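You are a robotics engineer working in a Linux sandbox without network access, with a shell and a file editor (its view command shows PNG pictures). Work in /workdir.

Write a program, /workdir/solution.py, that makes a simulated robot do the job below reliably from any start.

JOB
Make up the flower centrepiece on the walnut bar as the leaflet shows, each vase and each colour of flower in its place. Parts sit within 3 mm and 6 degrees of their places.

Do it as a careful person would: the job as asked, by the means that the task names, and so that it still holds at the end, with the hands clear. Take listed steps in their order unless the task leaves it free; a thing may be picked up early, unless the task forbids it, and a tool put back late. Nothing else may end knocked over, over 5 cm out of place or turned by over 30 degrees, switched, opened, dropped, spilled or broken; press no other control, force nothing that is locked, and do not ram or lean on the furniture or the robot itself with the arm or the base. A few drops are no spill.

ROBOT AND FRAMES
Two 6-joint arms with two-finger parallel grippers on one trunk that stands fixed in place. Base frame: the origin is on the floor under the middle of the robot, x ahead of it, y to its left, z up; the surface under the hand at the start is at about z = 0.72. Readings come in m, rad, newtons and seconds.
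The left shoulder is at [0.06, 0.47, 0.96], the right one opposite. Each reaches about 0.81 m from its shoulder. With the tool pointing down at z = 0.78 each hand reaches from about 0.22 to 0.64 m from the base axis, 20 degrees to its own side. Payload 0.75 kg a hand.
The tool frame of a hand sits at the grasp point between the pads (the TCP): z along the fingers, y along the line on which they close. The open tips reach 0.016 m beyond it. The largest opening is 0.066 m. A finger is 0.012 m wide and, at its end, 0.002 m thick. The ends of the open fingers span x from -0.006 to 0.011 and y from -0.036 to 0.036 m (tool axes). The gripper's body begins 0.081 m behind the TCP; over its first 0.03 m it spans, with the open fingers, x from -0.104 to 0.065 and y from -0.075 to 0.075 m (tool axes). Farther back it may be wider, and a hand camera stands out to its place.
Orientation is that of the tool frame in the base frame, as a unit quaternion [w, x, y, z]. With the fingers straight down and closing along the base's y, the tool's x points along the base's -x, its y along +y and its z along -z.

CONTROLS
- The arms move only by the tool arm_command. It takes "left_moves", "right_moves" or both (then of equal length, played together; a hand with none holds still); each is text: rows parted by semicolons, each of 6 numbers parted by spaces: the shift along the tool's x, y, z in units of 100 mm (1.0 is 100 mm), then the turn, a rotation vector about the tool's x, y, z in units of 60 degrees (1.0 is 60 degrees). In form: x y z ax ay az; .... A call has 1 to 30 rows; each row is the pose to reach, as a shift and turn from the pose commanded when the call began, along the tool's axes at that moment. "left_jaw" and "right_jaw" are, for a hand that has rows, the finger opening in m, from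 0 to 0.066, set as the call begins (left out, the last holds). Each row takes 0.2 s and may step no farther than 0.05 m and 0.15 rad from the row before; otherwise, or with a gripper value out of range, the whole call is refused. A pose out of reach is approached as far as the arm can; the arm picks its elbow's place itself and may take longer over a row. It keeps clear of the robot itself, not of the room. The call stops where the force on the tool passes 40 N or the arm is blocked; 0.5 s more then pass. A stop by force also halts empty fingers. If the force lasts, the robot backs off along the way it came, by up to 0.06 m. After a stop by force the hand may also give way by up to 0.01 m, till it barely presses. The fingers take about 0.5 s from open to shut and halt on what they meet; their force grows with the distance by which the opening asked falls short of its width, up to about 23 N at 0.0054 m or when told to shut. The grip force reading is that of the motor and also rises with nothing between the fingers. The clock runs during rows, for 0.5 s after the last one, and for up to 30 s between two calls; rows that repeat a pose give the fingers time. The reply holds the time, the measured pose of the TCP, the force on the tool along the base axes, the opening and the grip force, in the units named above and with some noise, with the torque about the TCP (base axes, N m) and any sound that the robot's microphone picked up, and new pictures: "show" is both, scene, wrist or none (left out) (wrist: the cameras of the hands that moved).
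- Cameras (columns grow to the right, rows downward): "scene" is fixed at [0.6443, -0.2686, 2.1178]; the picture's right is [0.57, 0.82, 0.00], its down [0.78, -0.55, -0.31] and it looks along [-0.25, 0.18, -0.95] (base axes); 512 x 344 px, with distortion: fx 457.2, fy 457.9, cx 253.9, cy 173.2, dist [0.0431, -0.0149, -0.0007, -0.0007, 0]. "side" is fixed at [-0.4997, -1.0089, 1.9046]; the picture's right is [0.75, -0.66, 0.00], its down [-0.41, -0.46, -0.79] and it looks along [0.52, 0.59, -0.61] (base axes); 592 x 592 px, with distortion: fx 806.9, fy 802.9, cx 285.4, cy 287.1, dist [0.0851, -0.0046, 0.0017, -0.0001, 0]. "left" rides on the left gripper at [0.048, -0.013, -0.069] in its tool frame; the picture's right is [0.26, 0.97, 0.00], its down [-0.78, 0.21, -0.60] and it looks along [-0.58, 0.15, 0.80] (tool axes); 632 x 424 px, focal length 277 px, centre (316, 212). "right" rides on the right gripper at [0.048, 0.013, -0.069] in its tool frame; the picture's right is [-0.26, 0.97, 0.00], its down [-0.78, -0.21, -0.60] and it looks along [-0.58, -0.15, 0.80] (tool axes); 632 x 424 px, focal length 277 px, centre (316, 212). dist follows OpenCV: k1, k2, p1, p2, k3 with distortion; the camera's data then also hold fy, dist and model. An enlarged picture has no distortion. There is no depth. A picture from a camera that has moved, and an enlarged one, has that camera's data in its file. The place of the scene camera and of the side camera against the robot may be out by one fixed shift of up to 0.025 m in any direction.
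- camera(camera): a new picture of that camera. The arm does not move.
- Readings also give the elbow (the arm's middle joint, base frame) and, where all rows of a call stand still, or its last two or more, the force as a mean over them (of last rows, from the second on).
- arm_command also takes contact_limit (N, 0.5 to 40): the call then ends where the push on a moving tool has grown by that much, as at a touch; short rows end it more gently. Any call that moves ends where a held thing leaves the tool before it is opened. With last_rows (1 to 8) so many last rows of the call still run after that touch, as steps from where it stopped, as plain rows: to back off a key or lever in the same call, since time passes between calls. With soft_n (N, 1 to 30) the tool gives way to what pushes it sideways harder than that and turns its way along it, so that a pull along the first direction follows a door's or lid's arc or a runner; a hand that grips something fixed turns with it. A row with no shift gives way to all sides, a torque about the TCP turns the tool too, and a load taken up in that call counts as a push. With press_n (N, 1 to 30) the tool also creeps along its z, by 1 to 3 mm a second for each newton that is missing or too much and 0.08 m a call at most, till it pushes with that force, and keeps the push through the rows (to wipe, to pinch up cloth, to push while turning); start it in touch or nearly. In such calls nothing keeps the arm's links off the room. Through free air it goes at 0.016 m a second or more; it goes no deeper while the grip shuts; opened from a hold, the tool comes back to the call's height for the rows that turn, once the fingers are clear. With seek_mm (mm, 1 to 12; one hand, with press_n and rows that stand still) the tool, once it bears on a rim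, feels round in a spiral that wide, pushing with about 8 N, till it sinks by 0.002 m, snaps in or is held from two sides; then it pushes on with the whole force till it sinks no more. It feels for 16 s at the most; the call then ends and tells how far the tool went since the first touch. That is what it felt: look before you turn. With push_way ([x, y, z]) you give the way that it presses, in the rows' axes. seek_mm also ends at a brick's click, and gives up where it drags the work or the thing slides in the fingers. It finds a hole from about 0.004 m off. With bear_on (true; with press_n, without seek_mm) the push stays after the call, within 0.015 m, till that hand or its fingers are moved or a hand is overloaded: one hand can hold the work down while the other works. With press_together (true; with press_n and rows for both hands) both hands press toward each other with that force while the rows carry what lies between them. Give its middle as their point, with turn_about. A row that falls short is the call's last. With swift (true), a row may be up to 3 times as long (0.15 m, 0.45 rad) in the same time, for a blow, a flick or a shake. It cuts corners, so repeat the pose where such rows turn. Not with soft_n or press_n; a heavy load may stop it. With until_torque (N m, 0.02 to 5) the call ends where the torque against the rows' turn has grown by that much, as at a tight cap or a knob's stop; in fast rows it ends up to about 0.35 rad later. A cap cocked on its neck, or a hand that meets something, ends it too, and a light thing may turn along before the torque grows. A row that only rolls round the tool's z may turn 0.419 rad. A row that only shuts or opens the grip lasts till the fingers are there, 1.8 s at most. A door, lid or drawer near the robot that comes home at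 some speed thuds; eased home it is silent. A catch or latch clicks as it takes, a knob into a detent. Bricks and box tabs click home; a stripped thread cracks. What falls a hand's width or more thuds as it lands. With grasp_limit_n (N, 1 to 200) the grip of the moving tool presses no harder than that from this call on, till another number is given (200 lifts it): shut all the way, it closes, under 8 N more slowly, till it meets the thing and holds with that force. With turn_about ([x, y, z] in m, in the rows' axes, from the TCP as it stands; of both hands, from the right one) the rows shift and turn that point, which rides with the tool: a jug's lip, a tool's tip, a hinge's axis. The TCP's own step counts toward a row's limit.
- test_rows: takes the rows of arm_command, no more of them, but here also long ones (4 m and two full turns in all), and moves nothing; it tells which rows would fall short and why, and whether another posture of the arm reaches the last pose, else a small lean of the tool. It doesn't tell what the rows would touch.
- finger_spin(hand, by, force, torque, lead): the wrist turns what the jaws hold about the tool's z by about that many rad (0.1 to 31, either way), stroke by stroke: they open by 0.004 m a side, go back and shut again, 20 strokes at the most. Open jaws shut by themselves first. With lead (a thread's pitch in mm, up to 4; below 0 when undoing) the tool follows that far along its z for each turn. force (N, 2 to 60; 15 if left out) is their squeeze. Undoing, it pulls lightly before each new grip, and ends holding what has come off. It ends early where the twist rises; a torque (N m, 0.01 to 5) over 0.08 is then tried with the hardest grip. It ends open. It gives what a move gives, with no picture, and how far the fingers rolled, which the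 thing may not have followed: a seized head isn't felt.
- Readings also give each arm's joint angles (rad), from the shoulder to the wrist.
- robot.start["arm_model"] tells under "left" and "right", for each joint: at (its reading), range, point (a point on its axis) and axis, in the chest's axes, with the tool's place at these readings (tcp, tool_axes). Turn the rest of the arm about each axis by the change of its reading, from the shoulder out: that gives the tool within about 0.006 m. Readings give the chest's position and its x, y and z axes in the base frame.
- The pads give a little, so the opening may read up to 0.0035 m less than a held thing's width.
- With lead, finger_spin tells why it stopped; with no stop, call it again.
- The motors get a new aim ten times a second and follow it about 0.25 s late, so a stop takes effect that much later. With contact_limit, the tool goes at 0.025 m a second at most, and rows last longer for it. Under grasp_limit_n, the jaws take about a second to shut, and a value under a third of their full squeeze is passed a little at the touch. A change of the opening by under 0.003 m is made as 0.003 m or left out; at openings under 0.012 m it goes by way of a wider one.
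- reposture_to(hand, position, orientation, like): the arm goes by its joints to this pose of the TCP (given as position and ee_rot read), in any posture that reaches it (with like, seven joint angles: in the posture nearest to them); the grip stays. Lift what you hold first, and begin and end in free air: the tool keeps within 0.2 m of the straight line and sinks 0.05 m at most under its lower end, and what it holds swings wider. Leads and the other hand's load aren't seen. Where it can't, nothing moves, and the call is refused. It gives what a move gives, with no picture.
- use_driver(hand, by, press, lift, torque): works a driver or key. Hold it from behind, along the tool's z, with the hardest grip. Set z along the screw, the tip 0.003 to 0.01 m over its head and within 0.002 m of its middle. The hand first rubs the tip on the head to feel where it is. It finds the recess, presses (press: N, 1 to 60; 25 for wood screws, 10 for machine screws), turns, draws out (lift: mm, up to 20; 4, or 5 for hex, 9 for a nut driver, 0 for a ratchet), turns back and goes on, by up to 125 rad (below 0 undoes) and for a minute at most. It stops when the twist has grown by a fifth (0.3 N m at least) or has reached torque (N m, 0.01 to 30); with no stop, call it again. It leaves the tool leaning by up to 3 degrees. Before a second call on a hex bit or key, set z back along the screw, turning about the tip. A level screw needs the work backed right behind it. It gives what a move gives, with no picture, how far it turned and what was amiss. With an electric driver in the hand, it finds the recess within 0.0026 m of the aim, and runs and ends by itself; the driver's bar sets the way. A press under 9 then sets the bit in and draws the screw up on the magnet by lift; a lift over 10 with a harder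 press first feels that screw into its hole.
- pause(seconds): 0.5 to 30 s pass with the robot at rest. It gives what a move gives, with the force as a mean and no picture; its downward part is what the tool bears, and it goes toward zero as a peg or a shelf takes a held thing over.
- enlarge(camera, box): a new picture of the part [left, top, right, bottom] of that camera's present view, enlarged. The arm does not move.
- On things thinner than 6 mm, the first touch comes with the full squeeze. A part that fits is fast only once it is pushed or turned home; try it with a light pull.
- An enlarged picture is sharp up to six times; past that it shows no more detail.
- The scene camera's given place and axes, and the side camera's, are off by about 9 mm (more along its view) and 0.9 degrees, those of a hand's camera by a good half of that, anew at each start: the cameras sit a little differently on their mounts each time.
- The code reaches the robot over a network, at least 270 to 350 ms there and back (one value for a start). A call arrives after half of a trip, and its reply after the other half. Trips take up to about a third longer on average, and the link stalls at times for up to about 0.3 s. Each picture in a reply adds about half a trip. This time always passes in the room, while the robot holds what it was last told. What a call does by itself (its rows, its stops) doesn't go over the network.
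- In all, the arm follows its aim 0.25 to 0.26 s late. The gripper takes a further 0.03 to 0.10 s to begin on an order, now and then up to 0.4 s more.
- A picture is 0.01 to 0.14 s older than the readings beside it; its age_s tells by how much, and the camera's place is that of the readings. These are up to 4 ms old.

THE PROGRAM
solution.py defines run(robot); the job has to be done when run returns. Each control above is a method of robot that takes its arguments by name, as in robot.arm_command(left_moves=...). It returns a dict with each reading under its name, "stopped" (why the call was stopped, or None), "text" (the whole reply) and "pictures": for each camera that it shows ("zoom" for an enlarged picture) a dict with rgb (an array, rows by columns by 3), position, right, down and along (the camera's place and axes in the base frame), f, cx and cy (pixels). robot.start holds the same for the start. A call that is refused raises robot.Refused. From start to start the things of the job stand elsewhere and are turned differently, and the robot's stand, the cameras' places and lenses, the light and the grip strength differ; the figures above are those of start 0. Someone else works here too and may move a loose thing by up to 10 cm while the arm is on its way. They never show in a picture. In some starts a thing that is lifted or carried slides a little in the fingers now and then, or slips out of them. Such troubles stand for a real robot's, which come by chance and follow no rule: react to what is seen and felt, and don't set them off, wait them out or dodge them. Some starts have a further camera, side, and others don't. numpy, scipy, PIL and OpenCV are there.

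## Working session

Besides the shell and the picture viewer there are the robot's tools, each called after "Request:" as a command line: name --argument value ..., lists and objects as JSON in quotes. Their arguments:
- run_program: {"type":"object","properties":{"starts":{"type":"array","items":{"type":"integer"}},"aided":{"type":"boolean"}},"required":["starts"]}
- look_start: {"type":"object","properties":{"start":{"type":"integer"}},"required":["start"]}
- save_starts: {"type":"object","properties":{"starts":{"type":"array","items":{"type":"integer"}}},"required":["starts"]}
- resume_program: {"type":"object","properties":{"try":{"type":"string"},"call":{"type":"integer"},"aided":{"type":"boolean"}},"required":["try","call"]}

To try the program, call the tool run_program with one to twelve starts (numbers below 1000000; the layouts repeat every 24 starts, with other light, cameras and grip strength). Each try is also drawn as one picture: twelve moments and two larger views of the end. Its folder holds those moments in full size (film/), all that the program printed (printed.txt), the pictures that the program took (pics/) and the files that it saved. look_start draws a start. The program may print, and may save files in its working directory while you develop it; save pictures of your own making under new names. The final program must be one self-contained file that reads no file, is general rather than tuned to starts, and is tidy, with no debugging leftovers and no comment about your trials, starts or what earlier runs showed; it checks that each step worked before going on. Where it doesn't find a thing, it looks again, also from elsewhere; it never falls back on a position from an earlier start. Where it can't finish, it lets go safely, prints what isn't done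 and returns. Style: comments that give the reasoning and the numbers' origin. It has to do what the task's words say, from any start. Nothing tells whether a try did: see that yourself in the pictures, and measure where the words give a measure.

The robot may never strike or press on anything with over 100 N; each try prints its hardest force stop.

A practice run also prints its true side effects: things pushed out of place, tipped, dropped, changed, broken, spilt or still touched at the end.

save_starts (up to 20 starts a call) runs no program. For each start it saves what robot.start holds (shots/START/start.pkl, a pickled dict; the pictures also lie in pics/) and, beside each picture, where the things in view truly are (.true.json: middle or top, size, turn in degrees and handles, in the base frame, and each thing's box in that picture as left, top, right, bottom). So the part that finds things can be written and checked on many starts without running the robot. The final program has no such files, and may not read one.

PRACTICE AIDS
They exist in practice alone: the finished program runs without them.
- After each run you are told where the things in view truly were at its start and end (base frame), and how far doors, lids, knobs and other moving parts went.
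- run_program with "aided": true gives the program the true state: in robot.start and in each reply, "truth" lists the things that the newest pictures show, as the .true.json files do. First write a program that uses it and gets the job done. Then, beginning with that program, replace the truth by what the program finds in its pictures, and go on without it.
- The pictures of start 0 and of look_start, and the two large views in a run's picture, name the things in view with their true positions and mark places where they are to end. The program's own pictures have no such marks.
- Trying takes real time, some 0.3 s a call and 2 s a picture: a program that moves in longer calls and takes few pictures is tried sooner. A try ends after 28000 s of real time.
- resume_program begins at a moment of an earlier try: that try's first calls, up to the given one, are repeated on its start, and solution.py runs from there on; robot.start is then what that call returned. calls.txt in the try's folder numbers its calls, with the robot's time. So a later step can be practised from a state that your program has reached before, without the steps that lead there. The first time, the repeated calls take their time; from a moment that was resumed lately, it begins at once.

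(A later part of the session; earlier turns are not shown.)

```bash
cd /workdir && cat src/j_skills.py
```

```text
# ------------------------------------------------------------------------- taking and placing

NO_SHIFT = np.zeros((1, 3))
EMPTY = 0.0005  # fingers that read less than this have nothing between them, not even a stem


def around(part):
    """A few points just outside a part, to be kept in sight."""
    return np.vstack([part.foot + h * part.axis + (part.radius + 0.002) * ring(6) @ frame_about(part.axis).T
                      for h in np.linspace(part.sunk + 0.004, part.height + 0.002, 3)])


def level_shifts(most):
    steps = np.arange(-most, most + 0.0001, 0.001)
    return grid(steps, steps, [0])


class Worker(Workplace):
    def find_in_vase(self, views, part):
        """Search the poses that a flower can have with its foot on the bottom of its vase."""
        upright = part.at(self.seat("flower", part.place).foot, UP)

        def possible(flower, shifts):
            ends = flower.foot + np.outer([0, BORE_DEPTH], flower.axis) - upright.foot
            return norm((ends + shifts[:, None])[..., :2]).max(1) < STEM_PLAY + 0.002
        return self.search_tips(views, upright, BORE_DEPTH, 0.18, level_shifts(0.006), possible)

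    def locate(self, part, views, group):
        """Measure a part at rest.  Its group shares the error that the scene camera left."""
        found = self.search(views, [group], level_shifts(0.014))
        seen, tip = found[group.index(part)], 0.002 if part.axis[2] == 1 else 0.03
        if part.kind == "flower" and part.place is not None:
            seen = self.find_in_vase(views, part)
        elif part.kind == "flower":  # from above only its head was seen, and it leans by 3 degrees
            seen, tip = self.search_tips(views, seen, HEART_HEIGHT, 0.075, level_shifts(0.004)), 0.03
        share, seen, _ = self.measure(seen, views, [0.003, 0.003, 0.0007, tip, tip])
        if share < 0.55:
            self.missed.append(part)
            part.lost = True
            raise Setback("the %s is not where it was" % part.kind)
        note("locate", (1000 * (seen.foot - part.foot)).round(1), share)  #DBG
        for known, moved in zip(group, found):
            known.foot = moved.foot
        part.foot, part.axis = seen.foot, seen.axis

    def find_stray(self, part, above, point):
        """Measure a part that has fallen any way round, where a picture from above has its colour."""
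        arm = min(self.arms, key=lambda arm: norm(point - arm.shoulder))
        bearing = bearing_of(point - arm.shoulder)
        reach = part.height - 0.01 if part.kind == "flower" else 0.06  # how far it may extend from there
        targets = point + np.vstack([0.7 * reach * ring(8), np.outer([0, 0, 0.5, 1], reach * UP)])
        unknown = [Box(point, np.eye(3), [0.8 * reach, 0.8 * reach, reach])]
        views = [self.watch(arm, targets, bearing + aside, 0.75, unknown) for aside in (-0.65, 0.65)]
        part = self.fit_stray(part, above, point, views)
        if part and part.mouth and part.axis[2] < 0.7:  # which end is the open one shows only from that end
            view = self.watch(arm, around(part), bearing_of(part.axis), 0.4, [part])
            flipped = part.at(part.top, -part.axis)
            facing, away = (part, flipped) if (view.eye - part.middle) @ part.axis > 0 else (flipped, part)
            facing = self.measure(facing, views + [view], [0.003] * 3 + [0.03] * 2).part
            out = ring(32) @ frame_about(facing.axis).T
            mouth = Outline([(facing.top + part.mouth * out, np.cross(facing.axis, out), out, 0, True)])
            score = edge_scores(view, edge_directions(view, 1.0), mouth, True, NO_SHIFT)[0] / 32
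            note("NB mouth", score)  #DBG
            part = facing if score > 0.35 else facing.at(facing.top, -facing.axis)
        return part

    def fit_stray(self, part, above, point, views):
        """Try the part in all directions, its coloured middle on the ray from above through the
        point, each time as low on that ray as it can lie."""
        snap("stray", self, part, above, point, views)  #DBG
        flower = part.kind == "flower"
        height = part.height - HEAD_HEIGHT / 2 if flower else part.height / 2
        ray = np.array([on_level(above, point, z) for z in np.arange(TABLE + 0.14, TABLE, -0.003)])
        under = [thing for thing in self.things() if thing.distance(ray).min() < part.height]
        count = 3000 if flower else 1200  # directions, spread evenly along a spiral
        rises, turns = np.linspace(1, -1, count), 2.39996 * np.arange(count)
        poses = []
        for axis in np.stack([np.cos(turns), np.sin(turns), 0 * turns], 1) * np.sqrt(1 - rises[:, None] ** 2) + np.outer(rises, UP):
            points = ray[:, None] + part_points(part.at(-height * axis, axis))[::2]
            gap = np.minimum(points[..., 2] - TABLE, nearest(under, points) if under else 1.0).min(1)
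            for level in np.flatnonzero((gap[:-1] > -0.003) & (gap[1:] <= -0.003)):
                poses.append([part.at(ray[level] - height * axis, axis)])
                poses[-1][0].radius = max(part.radius, 0.004)  # a thicker stem is harder to miss
        if not poses:
            return None
        telling = [view.by_green() if flower else view for view in views + [above]]
        steps = np.arange(-0.009, 0.0091, 0.003)
        found, = self.search(telling, poses, grid(steps, steps, [0, 0.003]), coarse=True)
        steps = np.arange(-0.0045, 0.0046, 0.0015)
        found = self.search_tips(telling[:-1], part.at(found.foot, found.axis), height, 0.13, grid(steps, steps, steps))
        seen = self.measure(found, views, [0.003] * 3 + [0.05] * 2)
        note("NB stray", part.kind, seen.part.middle.round(3), seen.part.axis.round(2), seen.share)  #DBG
        return seen.part if seen.share > (0.66 if flower else 0.75) else None

    def take(self, part, grasp, heading):
        """Look at a part from above, measure it again from close by, grip it and lift it clear."""
        arm = grasp.arm
        # One picture tells little of a thin stem or a fallen part, so the first is from another side.
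        twice = part.kind == "flower" or part.stray
        expected = grasp.merits(part, grasp.opening, self.things(part)).max()
        first = self.watch(arm, around(part), heading + twice * np.pi / 2, 0.9)
        self.locate(part, [first], [p for p in self.parts if p is part or p.place is None and part.place is None
                                    and not p.stray and not part.stray and norm(p.foot - part.foot) < 0.13])
        merit, heading = best_heading(grasp.merits(part, grasp.opening, self.things(part)))
        note("take", part.kind, grasp.name, np.degrees(heading).round(), merit)  #DBG
        if merit < 0.5 * max(expected, 0):
            raise Replan()
        self.come_near(part, grasp, heading)
        self.locate(part, [arm.look()] + [first] * twice, [part])
        self.close_on(part, grasp, heading)
        for rider in self.parts:
            rider.lost |= part.mouth > 0 and not rider.mouth and rider.place is not None and rider.place == part.place
        part.place, part.stray = None, False
        self.set_bar(self.bar)
        tcp, axes = arm.pose()
        arm.glide(tcp + part.way_out(), axes, 0.005, free=not part.sunk)
        part.sunk = 0.0

    def come_near(self, part, grasp, heading):
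        tcp, axes = grasp.pose(part.foot, heading, part.axis)
        self.travel(grasp.arm, grasp.arm.solve(tcp - BACK_OFF * axes[:, 2], axes), jaw=grasp.opening)

    def close_on(self, part, grasp, heading):
        arm = grasp.arm
        tcp, axes = grasp.pose(part.foot, heading, part.axis)
        arm.home_in(tcp - 0.8 * BACK_OFF * axes[:, 2], axes, 0.002, tries=3)
        arm.glide(tcp, axes, 0.006)
        arm.home_in(tcp, axes, 0.0012)
        arm.set_jaw(0)
        note("shut", (1000 * (arm.pose()[0] - tcp) @ axes).round(1), arm.width)  #DBG
        arm.grasp = copy.copy(grasp)
        if not max(grasp.thickness - 0.0045, EMPTY) < arm.width < grasp.thickness + 0.003:  # the pads give by 0.0035
            self.back_off(arm, grasp.opening)
            raise Setback("the fingers did not close on the %s" % part.kind)
        arm.hold(part)
        arm.grasp.foot[1] -= (arm.grasp.foot + grasp.height * arm.grasp.axis)[1]  # the fingers centre it

    @staticmethod
    def back_off(arm, opening):
        arm.set_jaw(opening)
        arm.follow(arm.way_back(BACK_OFF))

    def both_views(self, arm, part):
        middle = part.foot + (part.sunk + min((part.height - part.sunk) / 2, 0.04)) * part.axis
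        return [arm.look(), self.other(arm).look(middle, 0.14)]

    def check_grip(self, arm, socket=None, more=()):
        """Measure how the held part lies in the fingers, in new pictures of both hands and any more
        and, if a socket is near, against the bar.  Tells whether it has slid."""
        views = self.both_views(arm, arm.carried()) + list(more)
        part = arm.carried()
        if arm.width < EMPTY:
            raise Setback("the %s is no longer in the fingers" % part.kind)
        if socket is not None:
            views = self.align(views, socket, part)
        spread = [0.002] * 3 + [0.03] * 2
        seen = self.measure(part, views, spread, WIDE)
        if seen.share < 0.78:  # the pads may have tipped it, a flower's narrow head by much
            most = 0.3 if part.kind == "flower" else 0.12
            found = self.search_tips(views, part, arm.grasp.height, most, 2 * level_shifts(0.001))
            seen = better(seen, self.measure(found, views, spread))
        if seen.share < 0.72:  # it may have slid between the pads and turned about the line that joins them
            tcp, axes = arm.pose()
            pivot = tcp + axes @ arm.grasp.pads
            turns = [from_rotvec(angle * axes[:, 1]) for angle in sorted(np.arange(-0.9, 0.91, 0.025), key=abs)]
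            steps = np.arange(-0.021, 0.0211, 0.001)
            found, = self.search(views, [[part.at(pivot + r @ (part.foot - pivot), r @ part.axis)] for r in turns],
                                 grid(steps, [0], steps) @ axes.T)
            seen = better(seen, self.measure(found, views, spread))
        if seen.share < 0.5:
            raise Setback("the %s cannot be made out in the fingers" % part.kind)
        slid = norm(seen.part.foot - part.foot) > 0.004 or angle_between(seen.part.axis, part.axis) > 0.09
        part.foot, part.axis = seen.part.foot, seen.part.axis
        arm.hold(part)
        return slid

    def stand_by(self, grasp, goal, heading):
        """Bring the other hand's camera to where it sees from the side what this grasp does at the goal."""
        targets = [goal.foot + (goal.sunk + h) * UP + (goal.radius + 0.003) * ring(6) for h in (0.003, 0.018, 0.03)]
        self.watch(self.other(grasp.arm), np.vstack(targets), heading + np.pi / 2, 0.45, grasp.solids(goal, heading))

    def bring_over(self, arm, goal, heading, axis=UP):
        """Hold the part over its goal, with a gap in case it has slid down in the fingers on the way."""
        self.travel(arm, arm.solve(*arm.grasp.pose(goal.foot + (goal.sunk + 0.022) * UP, heading, axis)))
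        arm.held.sunk = 0.0
        self.stand_by(arm.grasp, goal, heading)
        if self.check_grip(arm, goal.place):
            raise Replan()

    def let_go(self, arm):
        """Open wider than planned where there is room, and back off."""
        solids = self.things(arm.held) + arm_solids(self.other(arm))
        path = arm.way_back(BACK_OFF)[::2]
        least = min(clearance(arm, path, arm.grasp.release, solids).min() - 0.0005, 0.005)
        widths = np.minimum(arm.grasp.release + np.array([0.012, 0.008, 0.004, 0]), JAW_MAX)
        arm.held = None
        self.back_off(arm, next(width for width in widths if clearance(arm, path, width, solids).min() > least))

    @staticmethod
    def set_down(arm, level):
        """Lower the held part till its foot bears lightly on that level: 2 mm on is about 0.3 N."""
        drop = arm.carried().foot[2] - level + 0.002
        arm.follow(arm.shifted(arm.grasp.foot, np.linspace(0.2, 1, 5)[:, None] * -drop * UP, (0, 1, 1)), free=False)

    def stand_down(self, arm, goal, heading):
        """Stand the held part on the table."""
        part = arm.held
        self.bring_over(arm, goal, heading)
        arm.glide(*arm.grasp.pose(goal.foot + 0.005 * UP, heading), 0.004)
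        arm.home_in(*arm.grasp.pose(goal.foot + 0.005 * UP, heading), 0.002, arm.grasp.foot, 4)
        self.set_down(arm, TABLE)
        note("stood", (1000 * (arm.carried().foot - goal.foot)).round(1), np.degrees(part.axis[:2]).round(1))  #DBG
        self.let_go(arm)
        part.foot[2], part.axis = TABLE, UP

    def insert(self, arm, goal, heading, lean):
        """Put the held vase, cup or tealight into its hole.

        The play is less than the arm's own scatter.  So the part is leant, its low edge is dipped
        into the hole a little short of the far wall and slid against that wall with about 1 N;
        the rim centres it and it drops in.  Only then is it stood upright and lowered.
        """
        part, grasp = arm.held, arm.grasp
        way = np.sign(lean) * unit((goal.foot - arm.shoulder) * [1, 1, 0])
        axis = unit(UP + abs(lean) * way)
        depth = LOWERED[part.kind]
        self.bring_over(arm, goal, heading, axis)

        def mouth():
            return self.seat(part.kind, goal.place).foot + goal.sunk * UP

        def state(tag):  #DBG
            F = turn(2, arm.q[0])  #DBG
            note(tag, (1000 * (arm.carried().foot - mouth()) @ F).round(1), np.degrees(part.axis @ F)[:2].round(1))  #DBG
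        note("insert", part.kind, goal.place, arm.side, lean, arm.q.round(2))  #DBG
        for attempt in range(5):
            arm.glide(*grasp.pose(mouth() + 0.006 * UP - 0.0025 * way, heading, axis), 0.004)
            if self.check_grip(arm, goal.place):
                raise Replan()
            arm.home_in(*grasp.pose(mouth() + 0.005 * UP - 0.0025 * way, heading, axis), [0.001, 0.0005, 0.002],
                        grasp.foot, 14)
            state("home")  #DBG
            down = (mouth()[2] - min(depth + 0.0015, 0.0065) - arm.carried().foot[2]) * UP
            shifts = [share * down for share in (0.2, 0.4, 0.6, 0.8, 1, 1)]
            shifts += [down + slide * way for slide in np.linspace(0.0006, 0.006, 10)]
            arm.follow(arm.shifted(grasp.foot, shifts, (0, 1, 1)), free=False)
            state("slid")  #DBG
            if (mouth() - arm.carried().foot)[2] > 0.002:
                if part.kind == "tealight":  # it lies down by itself; fingertips under the rim would catch the cup
                    back = mouth() - depth * UP + 0.001 * way - arm.carried().foot
                    arm.follow(arm.shifted(grasp.foot, [back / 2, back], (0, 1, 1)), free=False)
                else:
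                    arm.glide(*grasp.pose(mouth() - depth * UP, heading), 0.003, free=False)
                state("upright")  #DBG
                part.sunk = (mouth() - arm.carried().foot)[2]
                self.check_grip(arm, goal.place)
                state("seen")  #DBG
                off = arm.carried().foot - mouth()
                loose = part.kind == "tealight"
                if (off[2] < -0.4 * depth and norm(off[:2]) < 0.0025 + 0.002 * loose
                        and part.axis[2] > np.cos(0.1 + LEAN["tealight"] * loose)):
                    note("inserted", part.kind, goal.place, attempt)  #DBG
                    return
            self.draw_out(arm, mouth()[2])
        raise Setback("the %s would not go in" % part.kind)

    def plant(self, arm, goal, heading):
        """Put the held flower's stem into its vase."""
        self.bring_over(arm, goal, heading)
        note("insert", "flower", goal.place, arm.side, 0, arm.q.round(2))  #DBG
        arm.glide(*arm.grasp.pose(self.seat("flower", goal.place).foot + (BORE_DEPTH + 0.008) * UP, heading), 0.004)
        if self.check_grip(arm, goal.place):
            raise Replan()
        mouth = self.seat("flower", goal.place).foot + BORE_DEPTH * UP
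        arm.home_in(*arm.grasp.pose(mouth + 0.006 * UP, heading), 0.0015, arm.grasp.foot, 6)
        self.poise(arm, goal, heading)

    def reseat(self, part, grasp, heading):
        """Take hold of a flower that leans too much, and poise it anew without drawing it out."""
        goal = self.seat("flower", part.place)
        note("NB reseat", part.place, grasp.name, np.degrees(heading).round())  #DBG
        self.come_near(part, grasp, heading)
        self.stand_by(grasp, goal, heading)
        if not self.judge(part, self.both_views(grasp.arm, goal), 0):
            self.locate(part, [grasp.arm.look()], [part])
        self.close_on(part, grasp, heading)
        part.place = None
        self.poise(grasp.arm, goal, heading)

    def poise(self, arm, goal, heading):
        """Hold the flower in its vase as it is to be let go, its foot 1 mm over the bottom."""
        part, grasp = arm.held, arm.grasp
        # Were it to lean toward a pad, it would follow that pad and roll off it round the rim.
        way = turn(2, heading)[:, 0]
        axis = unit(UP + FLOWER_LEAN * np.sign(way @ goal.axis) * way)

        def bottom():
            return self.seat("flower", goal.place).foot

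        def state(tag):  #DBG
            note(tag, (1000 * (arm.carried().foot - bottom()) @ self.bar.axes).round(1), np.degrees(part.axis @ self.bar.axes)[:2].round(1))  #DBG
        part.sunk = BORE_DEPTH - 0.006
        for left in range(4, -1, -1):
            arm.glide(*grasp.pose(bottom() + 0.006 * UP + 0.05 * axis * [1, 1, 0], heading, axis), 0.005)
            self.check_grip(arm, goal.place)
            state("lowered")  #DBG
            off, lean = arm.carried().foot - bottom(), part.axis * [1, 1, 0]
            if norm(off[:2]) > 0.007 or off[2] > 0.02:
                self.draw_out(arm, bottom()[2] + BORE_DEPTH)
                raise Setback("the stem missed the vase")
            # The wrist does not set the lean to better than 0.01, so the foot is placed to suit it.
            if abs(norm(lean) - FLOWER_LEAN) < 0.011 or not left:
                tcp, axes = arm.pose()
                shift = min(STEM_AT_RIM - BORE_DEPTH * norm(lean), 0.002) * unit(lean) + 0.001 * UP - off
                if arm.home_in(tcp + shift, axes, 0.0007, grasp.foot, 16):
                    break
        state("home")  #DBG
        note("inserted", part.kind, goal.place, 0)  #DBG

    @staticmethod
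    def draw_out(arm, level):
        """Raise the held part along its axis till its foot is clear over that level."""
        part = arm.carried()
        tcp, axes = arm.pose()
        part.sunk = 0.0
        arm.glide(tcp + max(level + 0.008 - part.foot[2], 0.002) * part.axis, axes, 0.004, free=False)

    def judge(self, part, views, most_tilt):
        """Measure a part that was left at its place, and note whether it sits as it should.

        Tells whether it could be made out.
        """
        views = self.align(views, part.place, part)
        goal = self.seat(part.kind, part.place)
        part.sunk, spread = goal.sunk, [0.002, 0.002, 0.002, 0.05, 0.05]
        if part.kind == "flower":
            seen = self.measure(self.find_in_vase(views, part), views, [0.002, 0.002, 0.0007, 0.05, 0.05])
        else:
            seen = self.measure(part.at(goal.foot, UP), views, spread)
            if seen.share < 0.7:  # it may have caught on the rim
                rises = grid([0], [0], np.arange(0, goal.sunk + 0.001, 0.001))
                found = self.search_tips(views, part.at(goal.foot, UP), 0, 0.24, rises)
                seen = better(seen, self.measure(found, views, spread))
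        off, tilt = seen.part.foot - goal.foot, angle_between(seen.part.axis, UP)
        clear = seen.share > 0.6 and seen.doubt < 0.018 and norm(off[:2]) < STEM_PLAY + 0.002
        note("END" if clear else "unclear", part.kind, part.place, (1000 * off @ self.bar.axes).round(1), np.degrees(seen.part.axis @ self.bar.axes)[:2].round(1), seen.share)  #DBG
        if clear:
            part.seated = abs(off[2]) < 0.0025 and norm(off[:2]) < 0.003 and tilt < np.radians(most_tilt)
            now = goal if part.seated and part.kind != "flower" else seen.part
            part.foot, part.axis = now.foot, now.axis
        return clear

    def inspect(self, parts, most_tilt):
        """Judge placed parts with both hands' cameras, from the front left and the front right.

        The hands stay where they are as long as all looks well from there.  A part that cannot be
        made out from three pairs of places is taken to be lost.
        """
        in_position = False
        for index in sorted({part.place for part in parts}, key=lambda index: (index < 7, index)):
            here = [part for part in parts if part.place == index]
            middle = self.bar.socket(index) + (max(part.top[2] for part in here) - BAR_TOP) / 2 * UP
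            for stance in [None] * in_position + [(0.7, 0.55), (0.5, 0.35), (0.95, 0.75)]:
                if stance:
                    for arm in self.arms:
                        self.watch(arm, np.vstack([around(part) for part in here]), self.bar.ahead - stance[0] * arm.out, stance[1])
                views = [arm.look(middle, 2 * (middle[2] - BAR_TOP) + 0.08) for arm in self.arms]
                here = [part for part in here if not (self.judge(part, views, most_tilt) and (part.seated or stance))]
                if not here:
                    break
            in_position = True
            for part in here:
                note("NB gone", part.kind, part.place)  #DBG
                part.seated, part.lost = False, True

    def hand_over(self, giver, spot, heading, grasp):
        """Pass the held part to the other hand, in the air, where it lies as spot does."""
        part, taker = giver.held, grasp.arm
        pose = giver.grasp.pose(spot.foot, heading, spot.axis)
        self.travel(giver, giver.solve(*pose))
        self.watch(taker, around(giver.carried()), bearing_of(pose[1][:, 1]), 0.35)
        if self.check_grip(giver):
            raise Replan()
        giver.home_in(*giver.grasp.pose(spot.foot, heading, spot.axis), 0.004, tries=2)
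        solids = self.things(part) + giver.grasp.solids(part, heading)
        merit, heading = best_heading(grasp.merits(part, grasp.opening, solids))
        note("hand over", merit, grasp.name, giver.grasp.name, spot.axis.round(1))  #DBG
        if merit < 0:
            raise Setback("no room to take the %s over" % part.kind)
        side_view = taker.look()
        self.come_near(part, grasp, heading)
        if self.check_grip(giver, more=[side_view]):
            raise Replan()
        self.close_on(part, grasp, heading)
        self.let_go(giver)
```

```bash
cd /workdir && sed -n 1,260p src/k_job.py
```

```text
# ------------------------------------------------------------------------------------- the job

# The tilt in degrees at which a part is set anew.  The job allows 6, but a flower's foot creeps, so
# that its tilt grows by a twentieth in 100 s.
FRESH_TILT, LAST_TILTS = 4.4, (5.2, 5.2, 5.4, 5.4, 5.6, 5.6, 6.0)
# Beyond this distance from the shoulder, few grips can still reach a socket.
EASY_REACH, MOST_PULL = 0.71, 0.042
MOST_SETBACKS = 12  # at one step
NAMES = {"tall": "tall vase", "short": "short vase", "cup": "candle cup", "flower": "{} flower"}
Option = collections.namedtuple("Option", "merit grasp heading lean")
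# With a spot, the part is first stood down there or, with the giver's heading too, handed over there.
Plan = collections.namedtuple("Plan", "merit part taking leaving spot heading", defaults=[0.0] + [None] * 5)


def best_of(*plans):
    return max(plans, key=lambda plan: plan.merit)


class Job(Worker):
    def __init__(self, robot):
        super().__init__(robot)
        self.table = None  # an outline within which there surely is table
        self.blame = collections.Counter()  # for the part at hand: what has been tried in vain
        self.trying, self.bar_at_first = None, None
        self.upset = self.informed = False  # whether the last move ended in a Setback, or in a Replan
        self.in_order = None  # the last view from above in which no part was missing
        self.lost = []  # the missing parts, as they were last known
        self.blanks = []  # where a fallen part has been looked for
        self.unsure = []  # parts that were put in their places but could not be made out there

    def prepare(self):
        for arm in self.arms:
            arm.settle_at(arm.parked())
        bar = spot_bar(self.camera.look())
        if bar is None:
            raise Setback("the bar is not to be seen")
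        calibration = Calibration(self.arms, bar)
        self.bar = calibration.from_above()
        self.camera.calibrate(self.bar)
        self.survey()
        # Now that the obstacles are known, add the low and rolled postures that the work will need.
        sockets = np.array([self.bar.socket(index) + 0.003 * UP for index in range(len(SOCKETS))])
        for arm in self.arms:
            bearing = bearing_of(self.bar.top - arm.shoulder)
            for aside, slope in ((-1.4, 0.8), (-0.9, 0.35), (0, 0.35), (0.9, 0.35), (1.4, 0.8)):
                view = self.watch(arm, sockets, bearing + aside * arm.out, slope)
                calibration.add(view, self.hidden_from(view, self.bar))
            self.park(arm)
        self.bar = calibration.settle()
        self.bar_at_first = self.bar.top
        self.camera.calibrate(self.bar)
        # The table's edges are not known, but it surely lies between the things that stand on it.
        corners = [self.bar.top + self.bar.axes @ (BAR_HALF * [x, y, 0]) for x in (-1, 1) for y in (-1, 1)]
        feet = [part.foot + part.radius * out for part in self.parts for out in ring(8)]
        self.table = cv2.convexHull(np.array(corners + feet, np.float32)[:, :2].copy())

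    def holder(self):
        return next((arm for arm in self.arms if arm.held), None)

    def find_bar(self):
        """Check from above that the bar is where it was; if it is not, look for it all over."""
        for anywhere in (False, True):
            bar = spot_bar(self.camera.look(), self.bar.filled) if anywhere else self.bar
            if bar:
                self.set_bar(bar)
                view = self.camera.look(bar.top, 0.42)
                sights = [Sight(lambda x, m=model: (view, m(x)), range(3), self.hidden_from(view, thing))
                          for thing, model in self.bar_models(self.parts)]
                agreed, shown, x, _ = fit_near_or_far(sights, firm([0.005, 0.005, 0.02]))
                note("find_bar" if not anywhere else "NB bar moved", agreed, shown, (1000 * x).round(1))  #DBG
                if agreed > 0.5 * shown:
                    if anywhere or norm(x * [1, 1, 0.15]) > 0.002:  # else the hands' measurement is better
                        self.set_bar(bar.moved(x))
                    return
        raise Setback("the bar is not to be seen")

    def survey(self):
        """Look at the table from above with both arms out of the way."""
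        self.park(*self.arms)
        self.find_bar()
        self.lost += [part for part in self.parts if part.lost]
        known = [part for part in self.parts if not part.lost and (part.place is not None or part.stray)]
        loose = [part.top for part in self.parts if part not in known]
        for points in [loose] * bool(loose) + [None]:
            view = self.camera.overview(self.bar, points)
            self.block = spot_block(view, self.bar) or self.block
            self.leaflet = self.leaflet or spot_leaflet(view, self.bar)
            self.parts = known + self.upright_in(view, known)
            if not missing(self.parts):
                self.in_order, self.lost, self.blanks = view, [], []
                break
        self.set_bar(self.bar)
        note("survey", points is None, len(self.parts), dict(collections.Counter(p.colour or p.kind for p in self.parts if p.place is None)))  #DBG
        self.view = view  #DBG
        if missing(self.parts) and self.table is not None:
            for kind, colour in missing(self.parts):
                self.hunt(Part(kind, UP, colour=colour), view)
            self.park(*self.arms)

    def upright_in(self, view, known):
        return spot_parts(view, self.bar, self.block, self.leaflet, known, self.missed)

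    def hunt(self, part, overview):
        """Look for a part that does not stand on the table: in its place if it was last known there,
        then wherever its colour shows, from above and at last in pictures of the hands."""
        note("NB hunt", part.kind, part.colour)  #DBG
        lost = [other for other in self.lost if (other.kind, other.colour) == (part.kind, part.colour)]
        for kind, colour, index in self.to_do():
            seat = self.seat(kind, index)
            seat.colour = colour
            if any((other.kind, other.colour) == (kind, colour) and norm((seat.foot - other.foot)[:2]) < 0.025
                   for other in lost) and not any((p.kind, p.place) == (kind, index) for p in self.parts):
                self.parts.append(seat)
                self.inspect([seat], FRESH_TILT)
                if not seat.lost:
                    return
                self.parts.remove(seat)
        usual = spot_strays(self.in_order or overview, part, self.bar, [])  # such as glare, or the block's edges
        for view in itertools.chain([overview], self.sweep() if self.setbacks > 1 else []):
            self.parts += self.upright_in(view, self.parts)
            if (part.kind, part.colour) not in missing(self.parts):
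                return
            points = spot_strays(view, part, self.bar, self.things())
            points.sort(key=lambda point: sum(norm(point - other) < 0.015 for other in usual * 2 + self.blanks))
            for point in points[:2]:
                self.blanks.append(point)
                found = self.find_stray(part, view, point)
                if found:
                    found.stray = True
                    self.parts.append(found)
                    return
        for part in lost * (self.setbacks > 3):  # it is nowhere else, so the work goes on round it
            if (part.kind, part.colour, part.place) in self.to_do():
                part.lost, part.seated = False, True
                self.parts.append(part)
                self.unsure.append(part)
                return

    def sweep(self):
        """Pictures of the whole table, piece by piece, by the hands' cameras."""
        for aside in (0.36, 0.12, -0.12, -0.36):
            arm = self.arms[int(aside < 0)]
            middle = np.array([self.bar.top[0] - 0.03, self.bar.top[1] + aside, TABLE])
            yield self.watch(arm, middle + 0.17 * ring(8), 0.0, 1.0)

    def draw_bar_near(self):
        """If the far sockets are at the end of the arms' reach, pull the bar nearer by the wall
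        before its middle cup socket, but by well under the 0.05 that things may be moved."""
        bar, way = self.bar, -self.bar.axes[:, 1]
        far = max(min(norm((bar.socket(index) - arm.shoulder)[:2]) for arm in self.arms) for index in range(7))
        pull = min((far - EASY_REACH) / 0.8, MOST_PULL - norm(bar.top - self.bar_at_first))
        front = bar.top + grid(np.linspace(-1, 1, 40), [-1], [-1]) * BAR_HALF @ bar.axes.T
        while pull > 0 and nearest(self.things(bar), front + pull * way).min() < 0.018:
            pull -= 0.002
        if pull < 0.015:
            return
        ways = []
        for arm, pitch in itertools.product(self.arms, np.radians([20, 30, 40, 50])):
            axes = tool_axes(bar.place[2] + np.pi * (arm.out < 0), pitch)
            tips = bar.top + 0.0547 * way - 0.009 * UP + 0.007 * unit(axes[:, 2] * [1, 1, 0])
            tcp = tips - axes @ [FINGER_MIDDLE, 0, FINGER_TIP]
            q = np.array([arm.solve(tcp + shift, axes) for shift in (0, 0.03 * UP, pull * way / 2, pull * way)])
            if clearance(arm, q, 0.03, self.things(bar)).min() > 0.003:
                ways.append((min(arm.room(q).min(), 0.2) - 0.3 * pitch, arm, tcp, axes))
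        _, arm, tcp, axes = max(ways, key=lambda w: w[0], default=(0, None, None, None))
        if arm is None or arm.room(arm.solve(tcp, axes)) < 0:
            return
        self.travel(arm, arm.solve(tcp + 0.03 * UP, axes), jaw=0.03)
        self.align([arm.look()], 8, None)
        tcp = tcp + self.bar.top - bar.top
        arm.glide(tcp, axes, 0.005)
        arm.home_in(tcp, axes, 0.0015)
        arm.set_jaw(0)
        note("NB pull", arm.side, pull, arm.width, (1000 * (arm.pose()[0] - tcp)).round(1))  #DBG
        # The soft arm lags behind its aim, but with a long lead the bar would stick and then jump.
        # The hand lifts a little, and twists against the turn that the waist's giving way brings.
        for lead in (0, 0.007, 0.013) * (0.007 < arm.width < 0.018):
            miss = tcp + pull * way - arm.pose()[0]
            note("pulling", (1000 * miss).round(1), arm.width)  #DBG
            if miss @ way > 0.004:
                aside = np.clip(miss @ bar.axes[:, 0], -lead, lead) * bar.axes[:, 0]
                arm.glide(tcp + (pull + lead) * way + aside + 0.005 * UP, turn(2, -0.1 * arm.out) @ axes, 0.003, free=False)
        arm.follow([arm.q], free=False)
        arm.set_jaw(0.03)
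        self.set_bar(self.bar.moved(np.r_[(arm.pose()[0] - tcp)[:2], 0]))
        arm.glide(arm.pose()[0] + 0.03 * UP, axes)
        self.survey()
        note("NB pulled", (1000 * (self.bar.place - bar.place)).round(1))  #DBG
        if norm(self.bar.top - bar.top) < pull - 0.012:
            raise Setback("the bar has not come along")

    def options(self, part, grasps, leaving, *without):
        """The ways of taking a part, or of leaving it there, the best first."""
        holder = self.holder()
        if holder and part is holder.held:
            return [Option(1.0, grasp, None, 0.0) for grasp in grasps if grasp is holder.grasp]
        solids = self.things(part, holder and holder.held, *without)
        lean, planting = 0.0, leaving and part.place is not None and part.kind == "flower"
        if leaving and part.place is not None:
            lean, depth = LEAN[part.kind], LOWERED[part.kind]
            part = part.at(part.foot + (part.sunk - depth) * UP, part.axis)
            part.sunk = depth
        found = []
        for grasp in grasps:
            # Leaning inward needs less reach, but the part drops in less surely.
            for sign, worth in ((1, 1.0), (-1, 0.6))[:1 + bool(lean)]:
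                merit, heading = best_heading(grasp.merits(part, grasp.release if leaving else grasp.opening, solids,
                                                           sign * lean, self.bar.ahead if planting else None))
                if merit > 0:
                    found.append(Option(worth * self.worth(grasp, planting) * merit, grasp, heading, sign * lean))
                if merit > 0.6:
                    break
        return sorted(found, key=lambda option: -option.merit)

    def worth(self, grasp, planting):
        """Less for a grasp that has failed, and for pads that are to leave a stem, as they often flick it."""
        return grasp.worth * 0.75 ** self.blame[grasp.name] * (0.55 if planting and grasp.by_stem else 1.0)

    def grasps(self, part):
        """The grasps to be had at once: the one that a hand has on the part, or else all."""
        holder = self.holder()
        return [holder.grasp] if holder else grasps_for(self.arms, part.kind, part.stray)

    def in_place(self, part):
        """The best way of taking a flower in its vase that also suits leaving it there."""
        solids, best = self.things(part), Option(0.0, None, None, 0.0)
        leaning, upright = copy.copy(part), self.seat("flower", part.place)
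        leaning.sunk = upright.sunk = 0.0
        for grasp in self.grasps(part):
            merit, heading = best_heading(np.minimum(grasp.merits(leaning, grasp.opening, solids) * 1.5,
                                                     grasp.merits(upright, grasp.release, solids, 0.0, self.bar.ahead)))
            best = best_of(best, Option(merit * self.worth(grasp, True), grasp, heading, 0.0))
        return best

    def pair_up(self, parts, leavings):
        """The best part to take with a grasp that also suits one of the ways of leaving it."""
        best = Plan()
        for leaving, part in itertools.product(leavings, parts):
            if leaving.merit > best.merit + 0.03:
                for taking in self.options(part, [leaving.grasp], False):
                    best = best_of(best, Plan(min(leaving.merit, taking.merit + 0.1), part, taking, leaving))
        return best

    def free_spots(self, part):
        """Places on the table that both arms reach, the roomiest and nearest first."""
        spots = grid(*workplace(self.bar, 0.01), [TABLE])
        spots = spots[[cv2.pointPolygonTest(self.table, tuple(spot[:2]), True) > 0.004 for spot in spots]]
        room = nearest(self.things(), spots + 0.008 * UP) - part.radius
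        far = np.max([norm((spots - arm.shoulder)[:, :2]) for arm in self.arms], 0)
        merit = np.where(room > 0.012, np.minimum(room, 0.045) - 0.3 * far, -np.inf)
        while merit.max() > -np.inf:
            spot = spots[merit.argmax()]
            yield Part(part.kind, spot)
            merit[norm(spots - spot) < 0.025] = -np.inf

    def by_table(self, parts, leavings):
        """A first leg to a place on the table from where one of the leavings can be reached."""
        best = Plan()
```

```bash
cd /workdir && sed -n 261,500p src/k_job.py
```

```text
        for spot in itertools.islice(self.free_spots(parts[0]), 8):
            second = self.pair_up([spot], leavings).merit
            if second > best.merit:
                first = self.pair_up(parts, self.options(spot, self.grasps(parts[0]), True))
                best = best_of(best, first._replace(merit=min(first.merit, second), spot=spot))
            if best.merit > 0.8 * min(leavings[0].merit, 0.8):
                break
        return best

    def meeting(self, part, giving, taking):
        """Where between the arms, which way round and with which heading of the giver a part is best
        passed.  Upright and low is best, if both arms can."""
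        solids, spots = self.things(giving.arm.held), []
        for middle, axis in itertools.product(grid([0.36, 0.44, 0.29], [0], [0.865, 0.925]), grid(*[[-1, 0, 1]] * 3)):
            spot = part.at(middle - part.height / 2 * unit(axis), unit(axis))
            spot.sunk = 0.0
            room = min(giving.room(spot), taking.room(spot), 0.3) if axis.any() else 0
            if room > 0 and nearest(solids, part_points(spot)).min() > 0.025:
                spots.append((room + 0.1 * spot.axis[2] - 0.3 * middle[2], spot))
        best = (0, None, None)
        for _, spot in sorted(spots, key=lambda s: -s[0])[:10]:
            merit, heading = best_heading(giving.merits(spot, giving.release, solids))
            if merit > best[0]:
                merit = min(merit, taking.merits(spot, taking.opening, solids + giving.solids(spot, heading)).max())
                best = max(best, (merit, spot, heading), key=lambda m: m[0])
            if best[0] > 0.6:
                break
        return best

    def by_hand(self, parts, leavings):
        """A first grasp on a part, from which the other hand can take it for one of the leavings."""
        plans = [Plan(min(leaving.merit, taking.merit + 0.1), part, taking, leaving)
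                 for part in parts for taking in self.options(part, self.grasps(part), False)
                 for leaving in leavings if taking.grasp.arm is not leaving.grasp.arm
                 and abs(taking.grasp.height - leaving.grasp.height) > min(0.025, 0.4 * part.height)]
        best, met = Plan(), set()
        for plan in sorted(plans, key=lambda plan: -plan.merit - 0.2 * plan.taking.merit):
            key = plan.taking.grasp.name, plan.leaving.grasp.name
            if plan.merit > best.merit + 0.05 and key not in met and len(met) < 16:
                met.add(key)
                merit, spot, heading = self.meeting(plan.part, plan.taking.grasp, plan.leaving.grasp)
                if merit > 0:
                    best = best_of(best, plan._replace(merit=min(plan.merit, merit + 0.1), spot=spot, heading=heading))
        return best

    def plan_for(self, parts, goal):
        """Straight to the goal, or else with a change of grip on the table or in the air."""
        holder, kind = self.holder(), goal.kind
        usual = grasps_for(self.arms, kind)
        leavings = self.options(goal, usual, True, *[part for part in parts if part.place is not None])
        if not leavings:
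            return Plan()
        direct = self.pair_up(parts, self.options(goal, [holder.grasp], True) if holder else leavings)
        relay = Plan()
        if direct.merit < 0.6 * leavings[0].merit and kind != "flower":
            relay = self.by_table(parts, leavings)
        if max(direct.merit, relay.merit) < (0.6 if kind == "flower" else 0.3) * leavings[0].merit:
            relay = best_of(relay, self.by_hand(parts, leavings))
        if direct.merit == relay.merit == 0 and self.blame["relay"] < 4:  # a handier grip, to go on from there
            relay = self.by_hand(parts, [Option(grasp.worth, grasp, None, 0.0) for grasp in usual
                                         if grasp.by_stem or kind != "flower"])
        note("=== plan", kind, parts[0].colour, goal.place, "held" if holder else "free", leavings[0].merit, "direct", direct.merit, "relay", relay.merit)  #DBG
        return direct if direct.merit >= 0.7 ** (1 + self.blame["relay"]) * relay.merit else relay

    def advance(self, kind, colour, index):
        """One move toward filling that socket: take a part, pass it on, or put it in."""
        snap("advance", self, kind, colour, index)  #DBG
        goal, holder = self.seat(kind, index), self.holder()
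        alike = [part for part in self.parts if (part.kind, part.colour) == (kind, colour)]
        askew = [part for part in alike if part.place == index]
        parts = [holder.held] if holder else askew or [part for part in alike if part.place is None]
        if not parts:
            raise Setback("no %s is to be seen" % kind)
        if askew and kind == "flower":
            option = self.in_place(askew[0])
            note("=== in place", option.merit)  #DBG
            if option.merit > 0.05:
                self.trying = option.grasp.name
                self.reseat(askew[0], option.grasp, option.heading)
                return self.hand_off(option.grasp.arm, goal)
        plan = self.plan_for(parts, goal)
        if plan.merit == 0:
            if holder:
                self.put_aside(holder)
            raise Setback("no way to bring a %s to socket %d" % (kind, index + 1))
        self.trying = plan.taking.grasp.name
        if not holder:
            self.take(plan.part, plan.taking.grasp, plan.taking.heading)
        elif plan.spot is None:
            if kind == "flower":
                self.plant(holder, goal, plan.leaving.heading)
            else:
                self.insert(holder, goal, plan.leaving.heading, plan.leaving.lean)
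            self.hand_off(holder, goal)
        else:
            if plan.heading is None:
                self.stand_down(holder, plan.spot, plan.leaving.heading)
            else:
                self.hand_over(holder, plan.spot, plan.heading, plan.leaving.grasp)
            self.blame["relay"] += 1

    def hand_off(self, arm, goal):
        """Let go of a part at its place, and see whether it sits right."""
        part = arm.held
        part.place, part.sunk = goal.place, goal.sunk
        self.let_go(arm)
        self.set_bar(self.bar)
        # A flower that keeps leaning is left so for now; the review comes back to it.
        most_tilt = FRESH_TILT + 0.1 * self.blame["askew"] ** 2
        if not self.judge(part, self.both_views(arm, goal), most_tilt):
            self.inspect([part], most_tilt)
        self.blame["askew"] += 1
        if part.lost or not part.seated and part.kind != "flower":
            raise Setback("the %s does not sit right" % part.kind)
        if not part.seated:
            raise Replan()

    def to_do(self):
        done = [(part.kind, part.place) for part in self.parts if part.seated]
        return [(kind, colour, index) for kind, colour, places in STEPS for index in places if (kind, index) not in done]

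    def recover(self):
        """After a setback: note a part that has left the fingers, and open them."""
        for arm in self.arms:
            if arm.held and arm.width < EMPTY:
                note("NB lost", arm.held.kind, arm.carried().foot.round(3), arm.width)  #DBG
                arm.carried().lost = not self.other(arm).held
                arm.held = None
                arm.set_jaw(arm.grasp.opening)

    def persist(self, action, done):
        """Repeat an action until done() says so, or raise the setback that is one too many."""
        self.blame.clear()
        self.setbacks, self.upset, self.informed = 0, False, False
        for _ in range(80):
            try:
                if self.upset:
                    self.recover()
                self.trying = None
                action()
                self.upset = self.informed = False
                if done():
                    return
            except Replan:
                note("REPLAN")  #DBG
                self.upset, self.informed = False, True
            except (Setback, self.robot.Refused) as setback:
                note("SETBACK", setback)  #DBG
                self.blame[self.trying] += 1
                self.setbacks, self.upset, self.informed = self.setbacks + 1, True, False
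                if self.setbacks > MOST_SETBACKS:
                    raise
        raise Setback("a part keeps sliding in the fingers")

    def fill(self, step):
        if self.upset and self.setbacks % 6 == 0 and self.holder():  # start afresh with a new grip
            self.put_aside(self.holder())
        if self.holder():
            if self.upset:
                self.park(self.other(self.holder()))
                self.find_bar()
        elif not self.informed:
            self.survey()
        if step in self.to_do():
            self.advance(*step)

    def review(self, most_tilt):
        """Look the work over.  A flower or tealight in its place vouches for what is under it."""
        self.survey()
        self.inspect([part for part in self.parts if not part.mouth and part.seated and part not in self.unsure], most_tilt)
        doubtful = [part.place for part in self.parts if part.lost]
        self.inspect([part for part in self.parts if part.mouth and part.place in doubtful], most_tilt)

    def work(self):
        self.persist(self.prepare, lambda: True)
        dump(self)  #DBG
        self.persist(self.draw_bar_near, lambda: True)
        for count, most_tilt in enumerate(LAST_TILTS):
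            while self.to_do():
                step = self.to_do()[0]
                self.persist(lambda: self.fill(step), lambda: step not in self.to_do())
            note("NB inspect")  #DBG
            self.persist(lambda: self.review(most_tilt), lambda: True)
            if not self.to_do():
                break

    def leave(self):
        """Stand down what is still held, as well as that goes, and take the hands away."""
        for arm in self.arms:
            for action in (self.recover, lambda: self.put_aside(arm), lambda: self.park(arm)):
                try:
                    action()
                except (Setback, self.robot.Refused) as setback:
                    print("While leaving:", setback)

    def put_aside(self, arm):
        """Set the held part down on a free place of the table, as nearly standing or lying as the
        hand can hold it there."""
        if not arm.held:
            return
        part, grasp, solids = arm.held, arm.grasp, self.things(arm.held)
        load = part_points(part.at(grasp.foot, grasp.axis))
        headings, pitches = grid(HEADINGS[::5], np.radians(np.arange(-60, 76, 5))).T
        axes = tool_axes(headings, pitches)
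        rise = axes[:, 2] @ grasp.axis
        # A lying flower rests on its foot and on the rim of its head.
        unrest = abs(rise - 0.16) if part.kind == "flower" else np.minimum(abs(rise) + 0.1, np.arccos(rise.clip(-1, 1)))
        ways = []
        for spot in itertools.islice(self.free_spots(part), 10):
            tcp = spot.foot - axes @ load.mean(0)
            tcp[:, 2] = TABLE + 0.002 - (axes[:, 2] @ load.T).min(1)
            q = arm.solve(tcp, axes)
            for i in np.flatnonzero(arm.room(q) > 0.05):
                ways.append((unrest[i] + 0.03 * abs(q[i] - arm.q).max(), tcp[i], axes[i]))
        for _, tcp, axes in sorted(ways, key=lambda way: way[0]):
            q = arm.solve(tcp + np.outer([0, 0.02], UP), np.array([axes, axes]))
            if min(clearance(arm, q, grasp.release, solids).min(), nearest(solids, tcp + load @ axes.T).min() - 0.006) > 0:
                note("NB put aside", part.kind, tcp.round(3), (axes @ grasp.axis).round(2))  #DBG
                self.travel(arm, q[1])
                arm.glide(tcp, axes, 0.004, free=False)
                break
        arm.carried().lost = True
        self.let_go(arm)


def run(robot):
    job = Job(robot)
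    try:
        job.work()
    except (Setback, robot.Refused) as setback:
        print("Given up:", setback)
    job.leave()
    unsure = [(part.kind, part.colour, part.place) for part in job.unsure]
    for state, steps in (("Not done", job.to_do()), ("Put there, but not seen there", unsure)):
        for kind, colour, index in steps:
            print("%s: the %s at socket %d." % (state, NAMES.get(kind, kind).format(colour), index + 1))
    if not job.to_do() and not unsure:
        print("The centrepiece is made up.")
```

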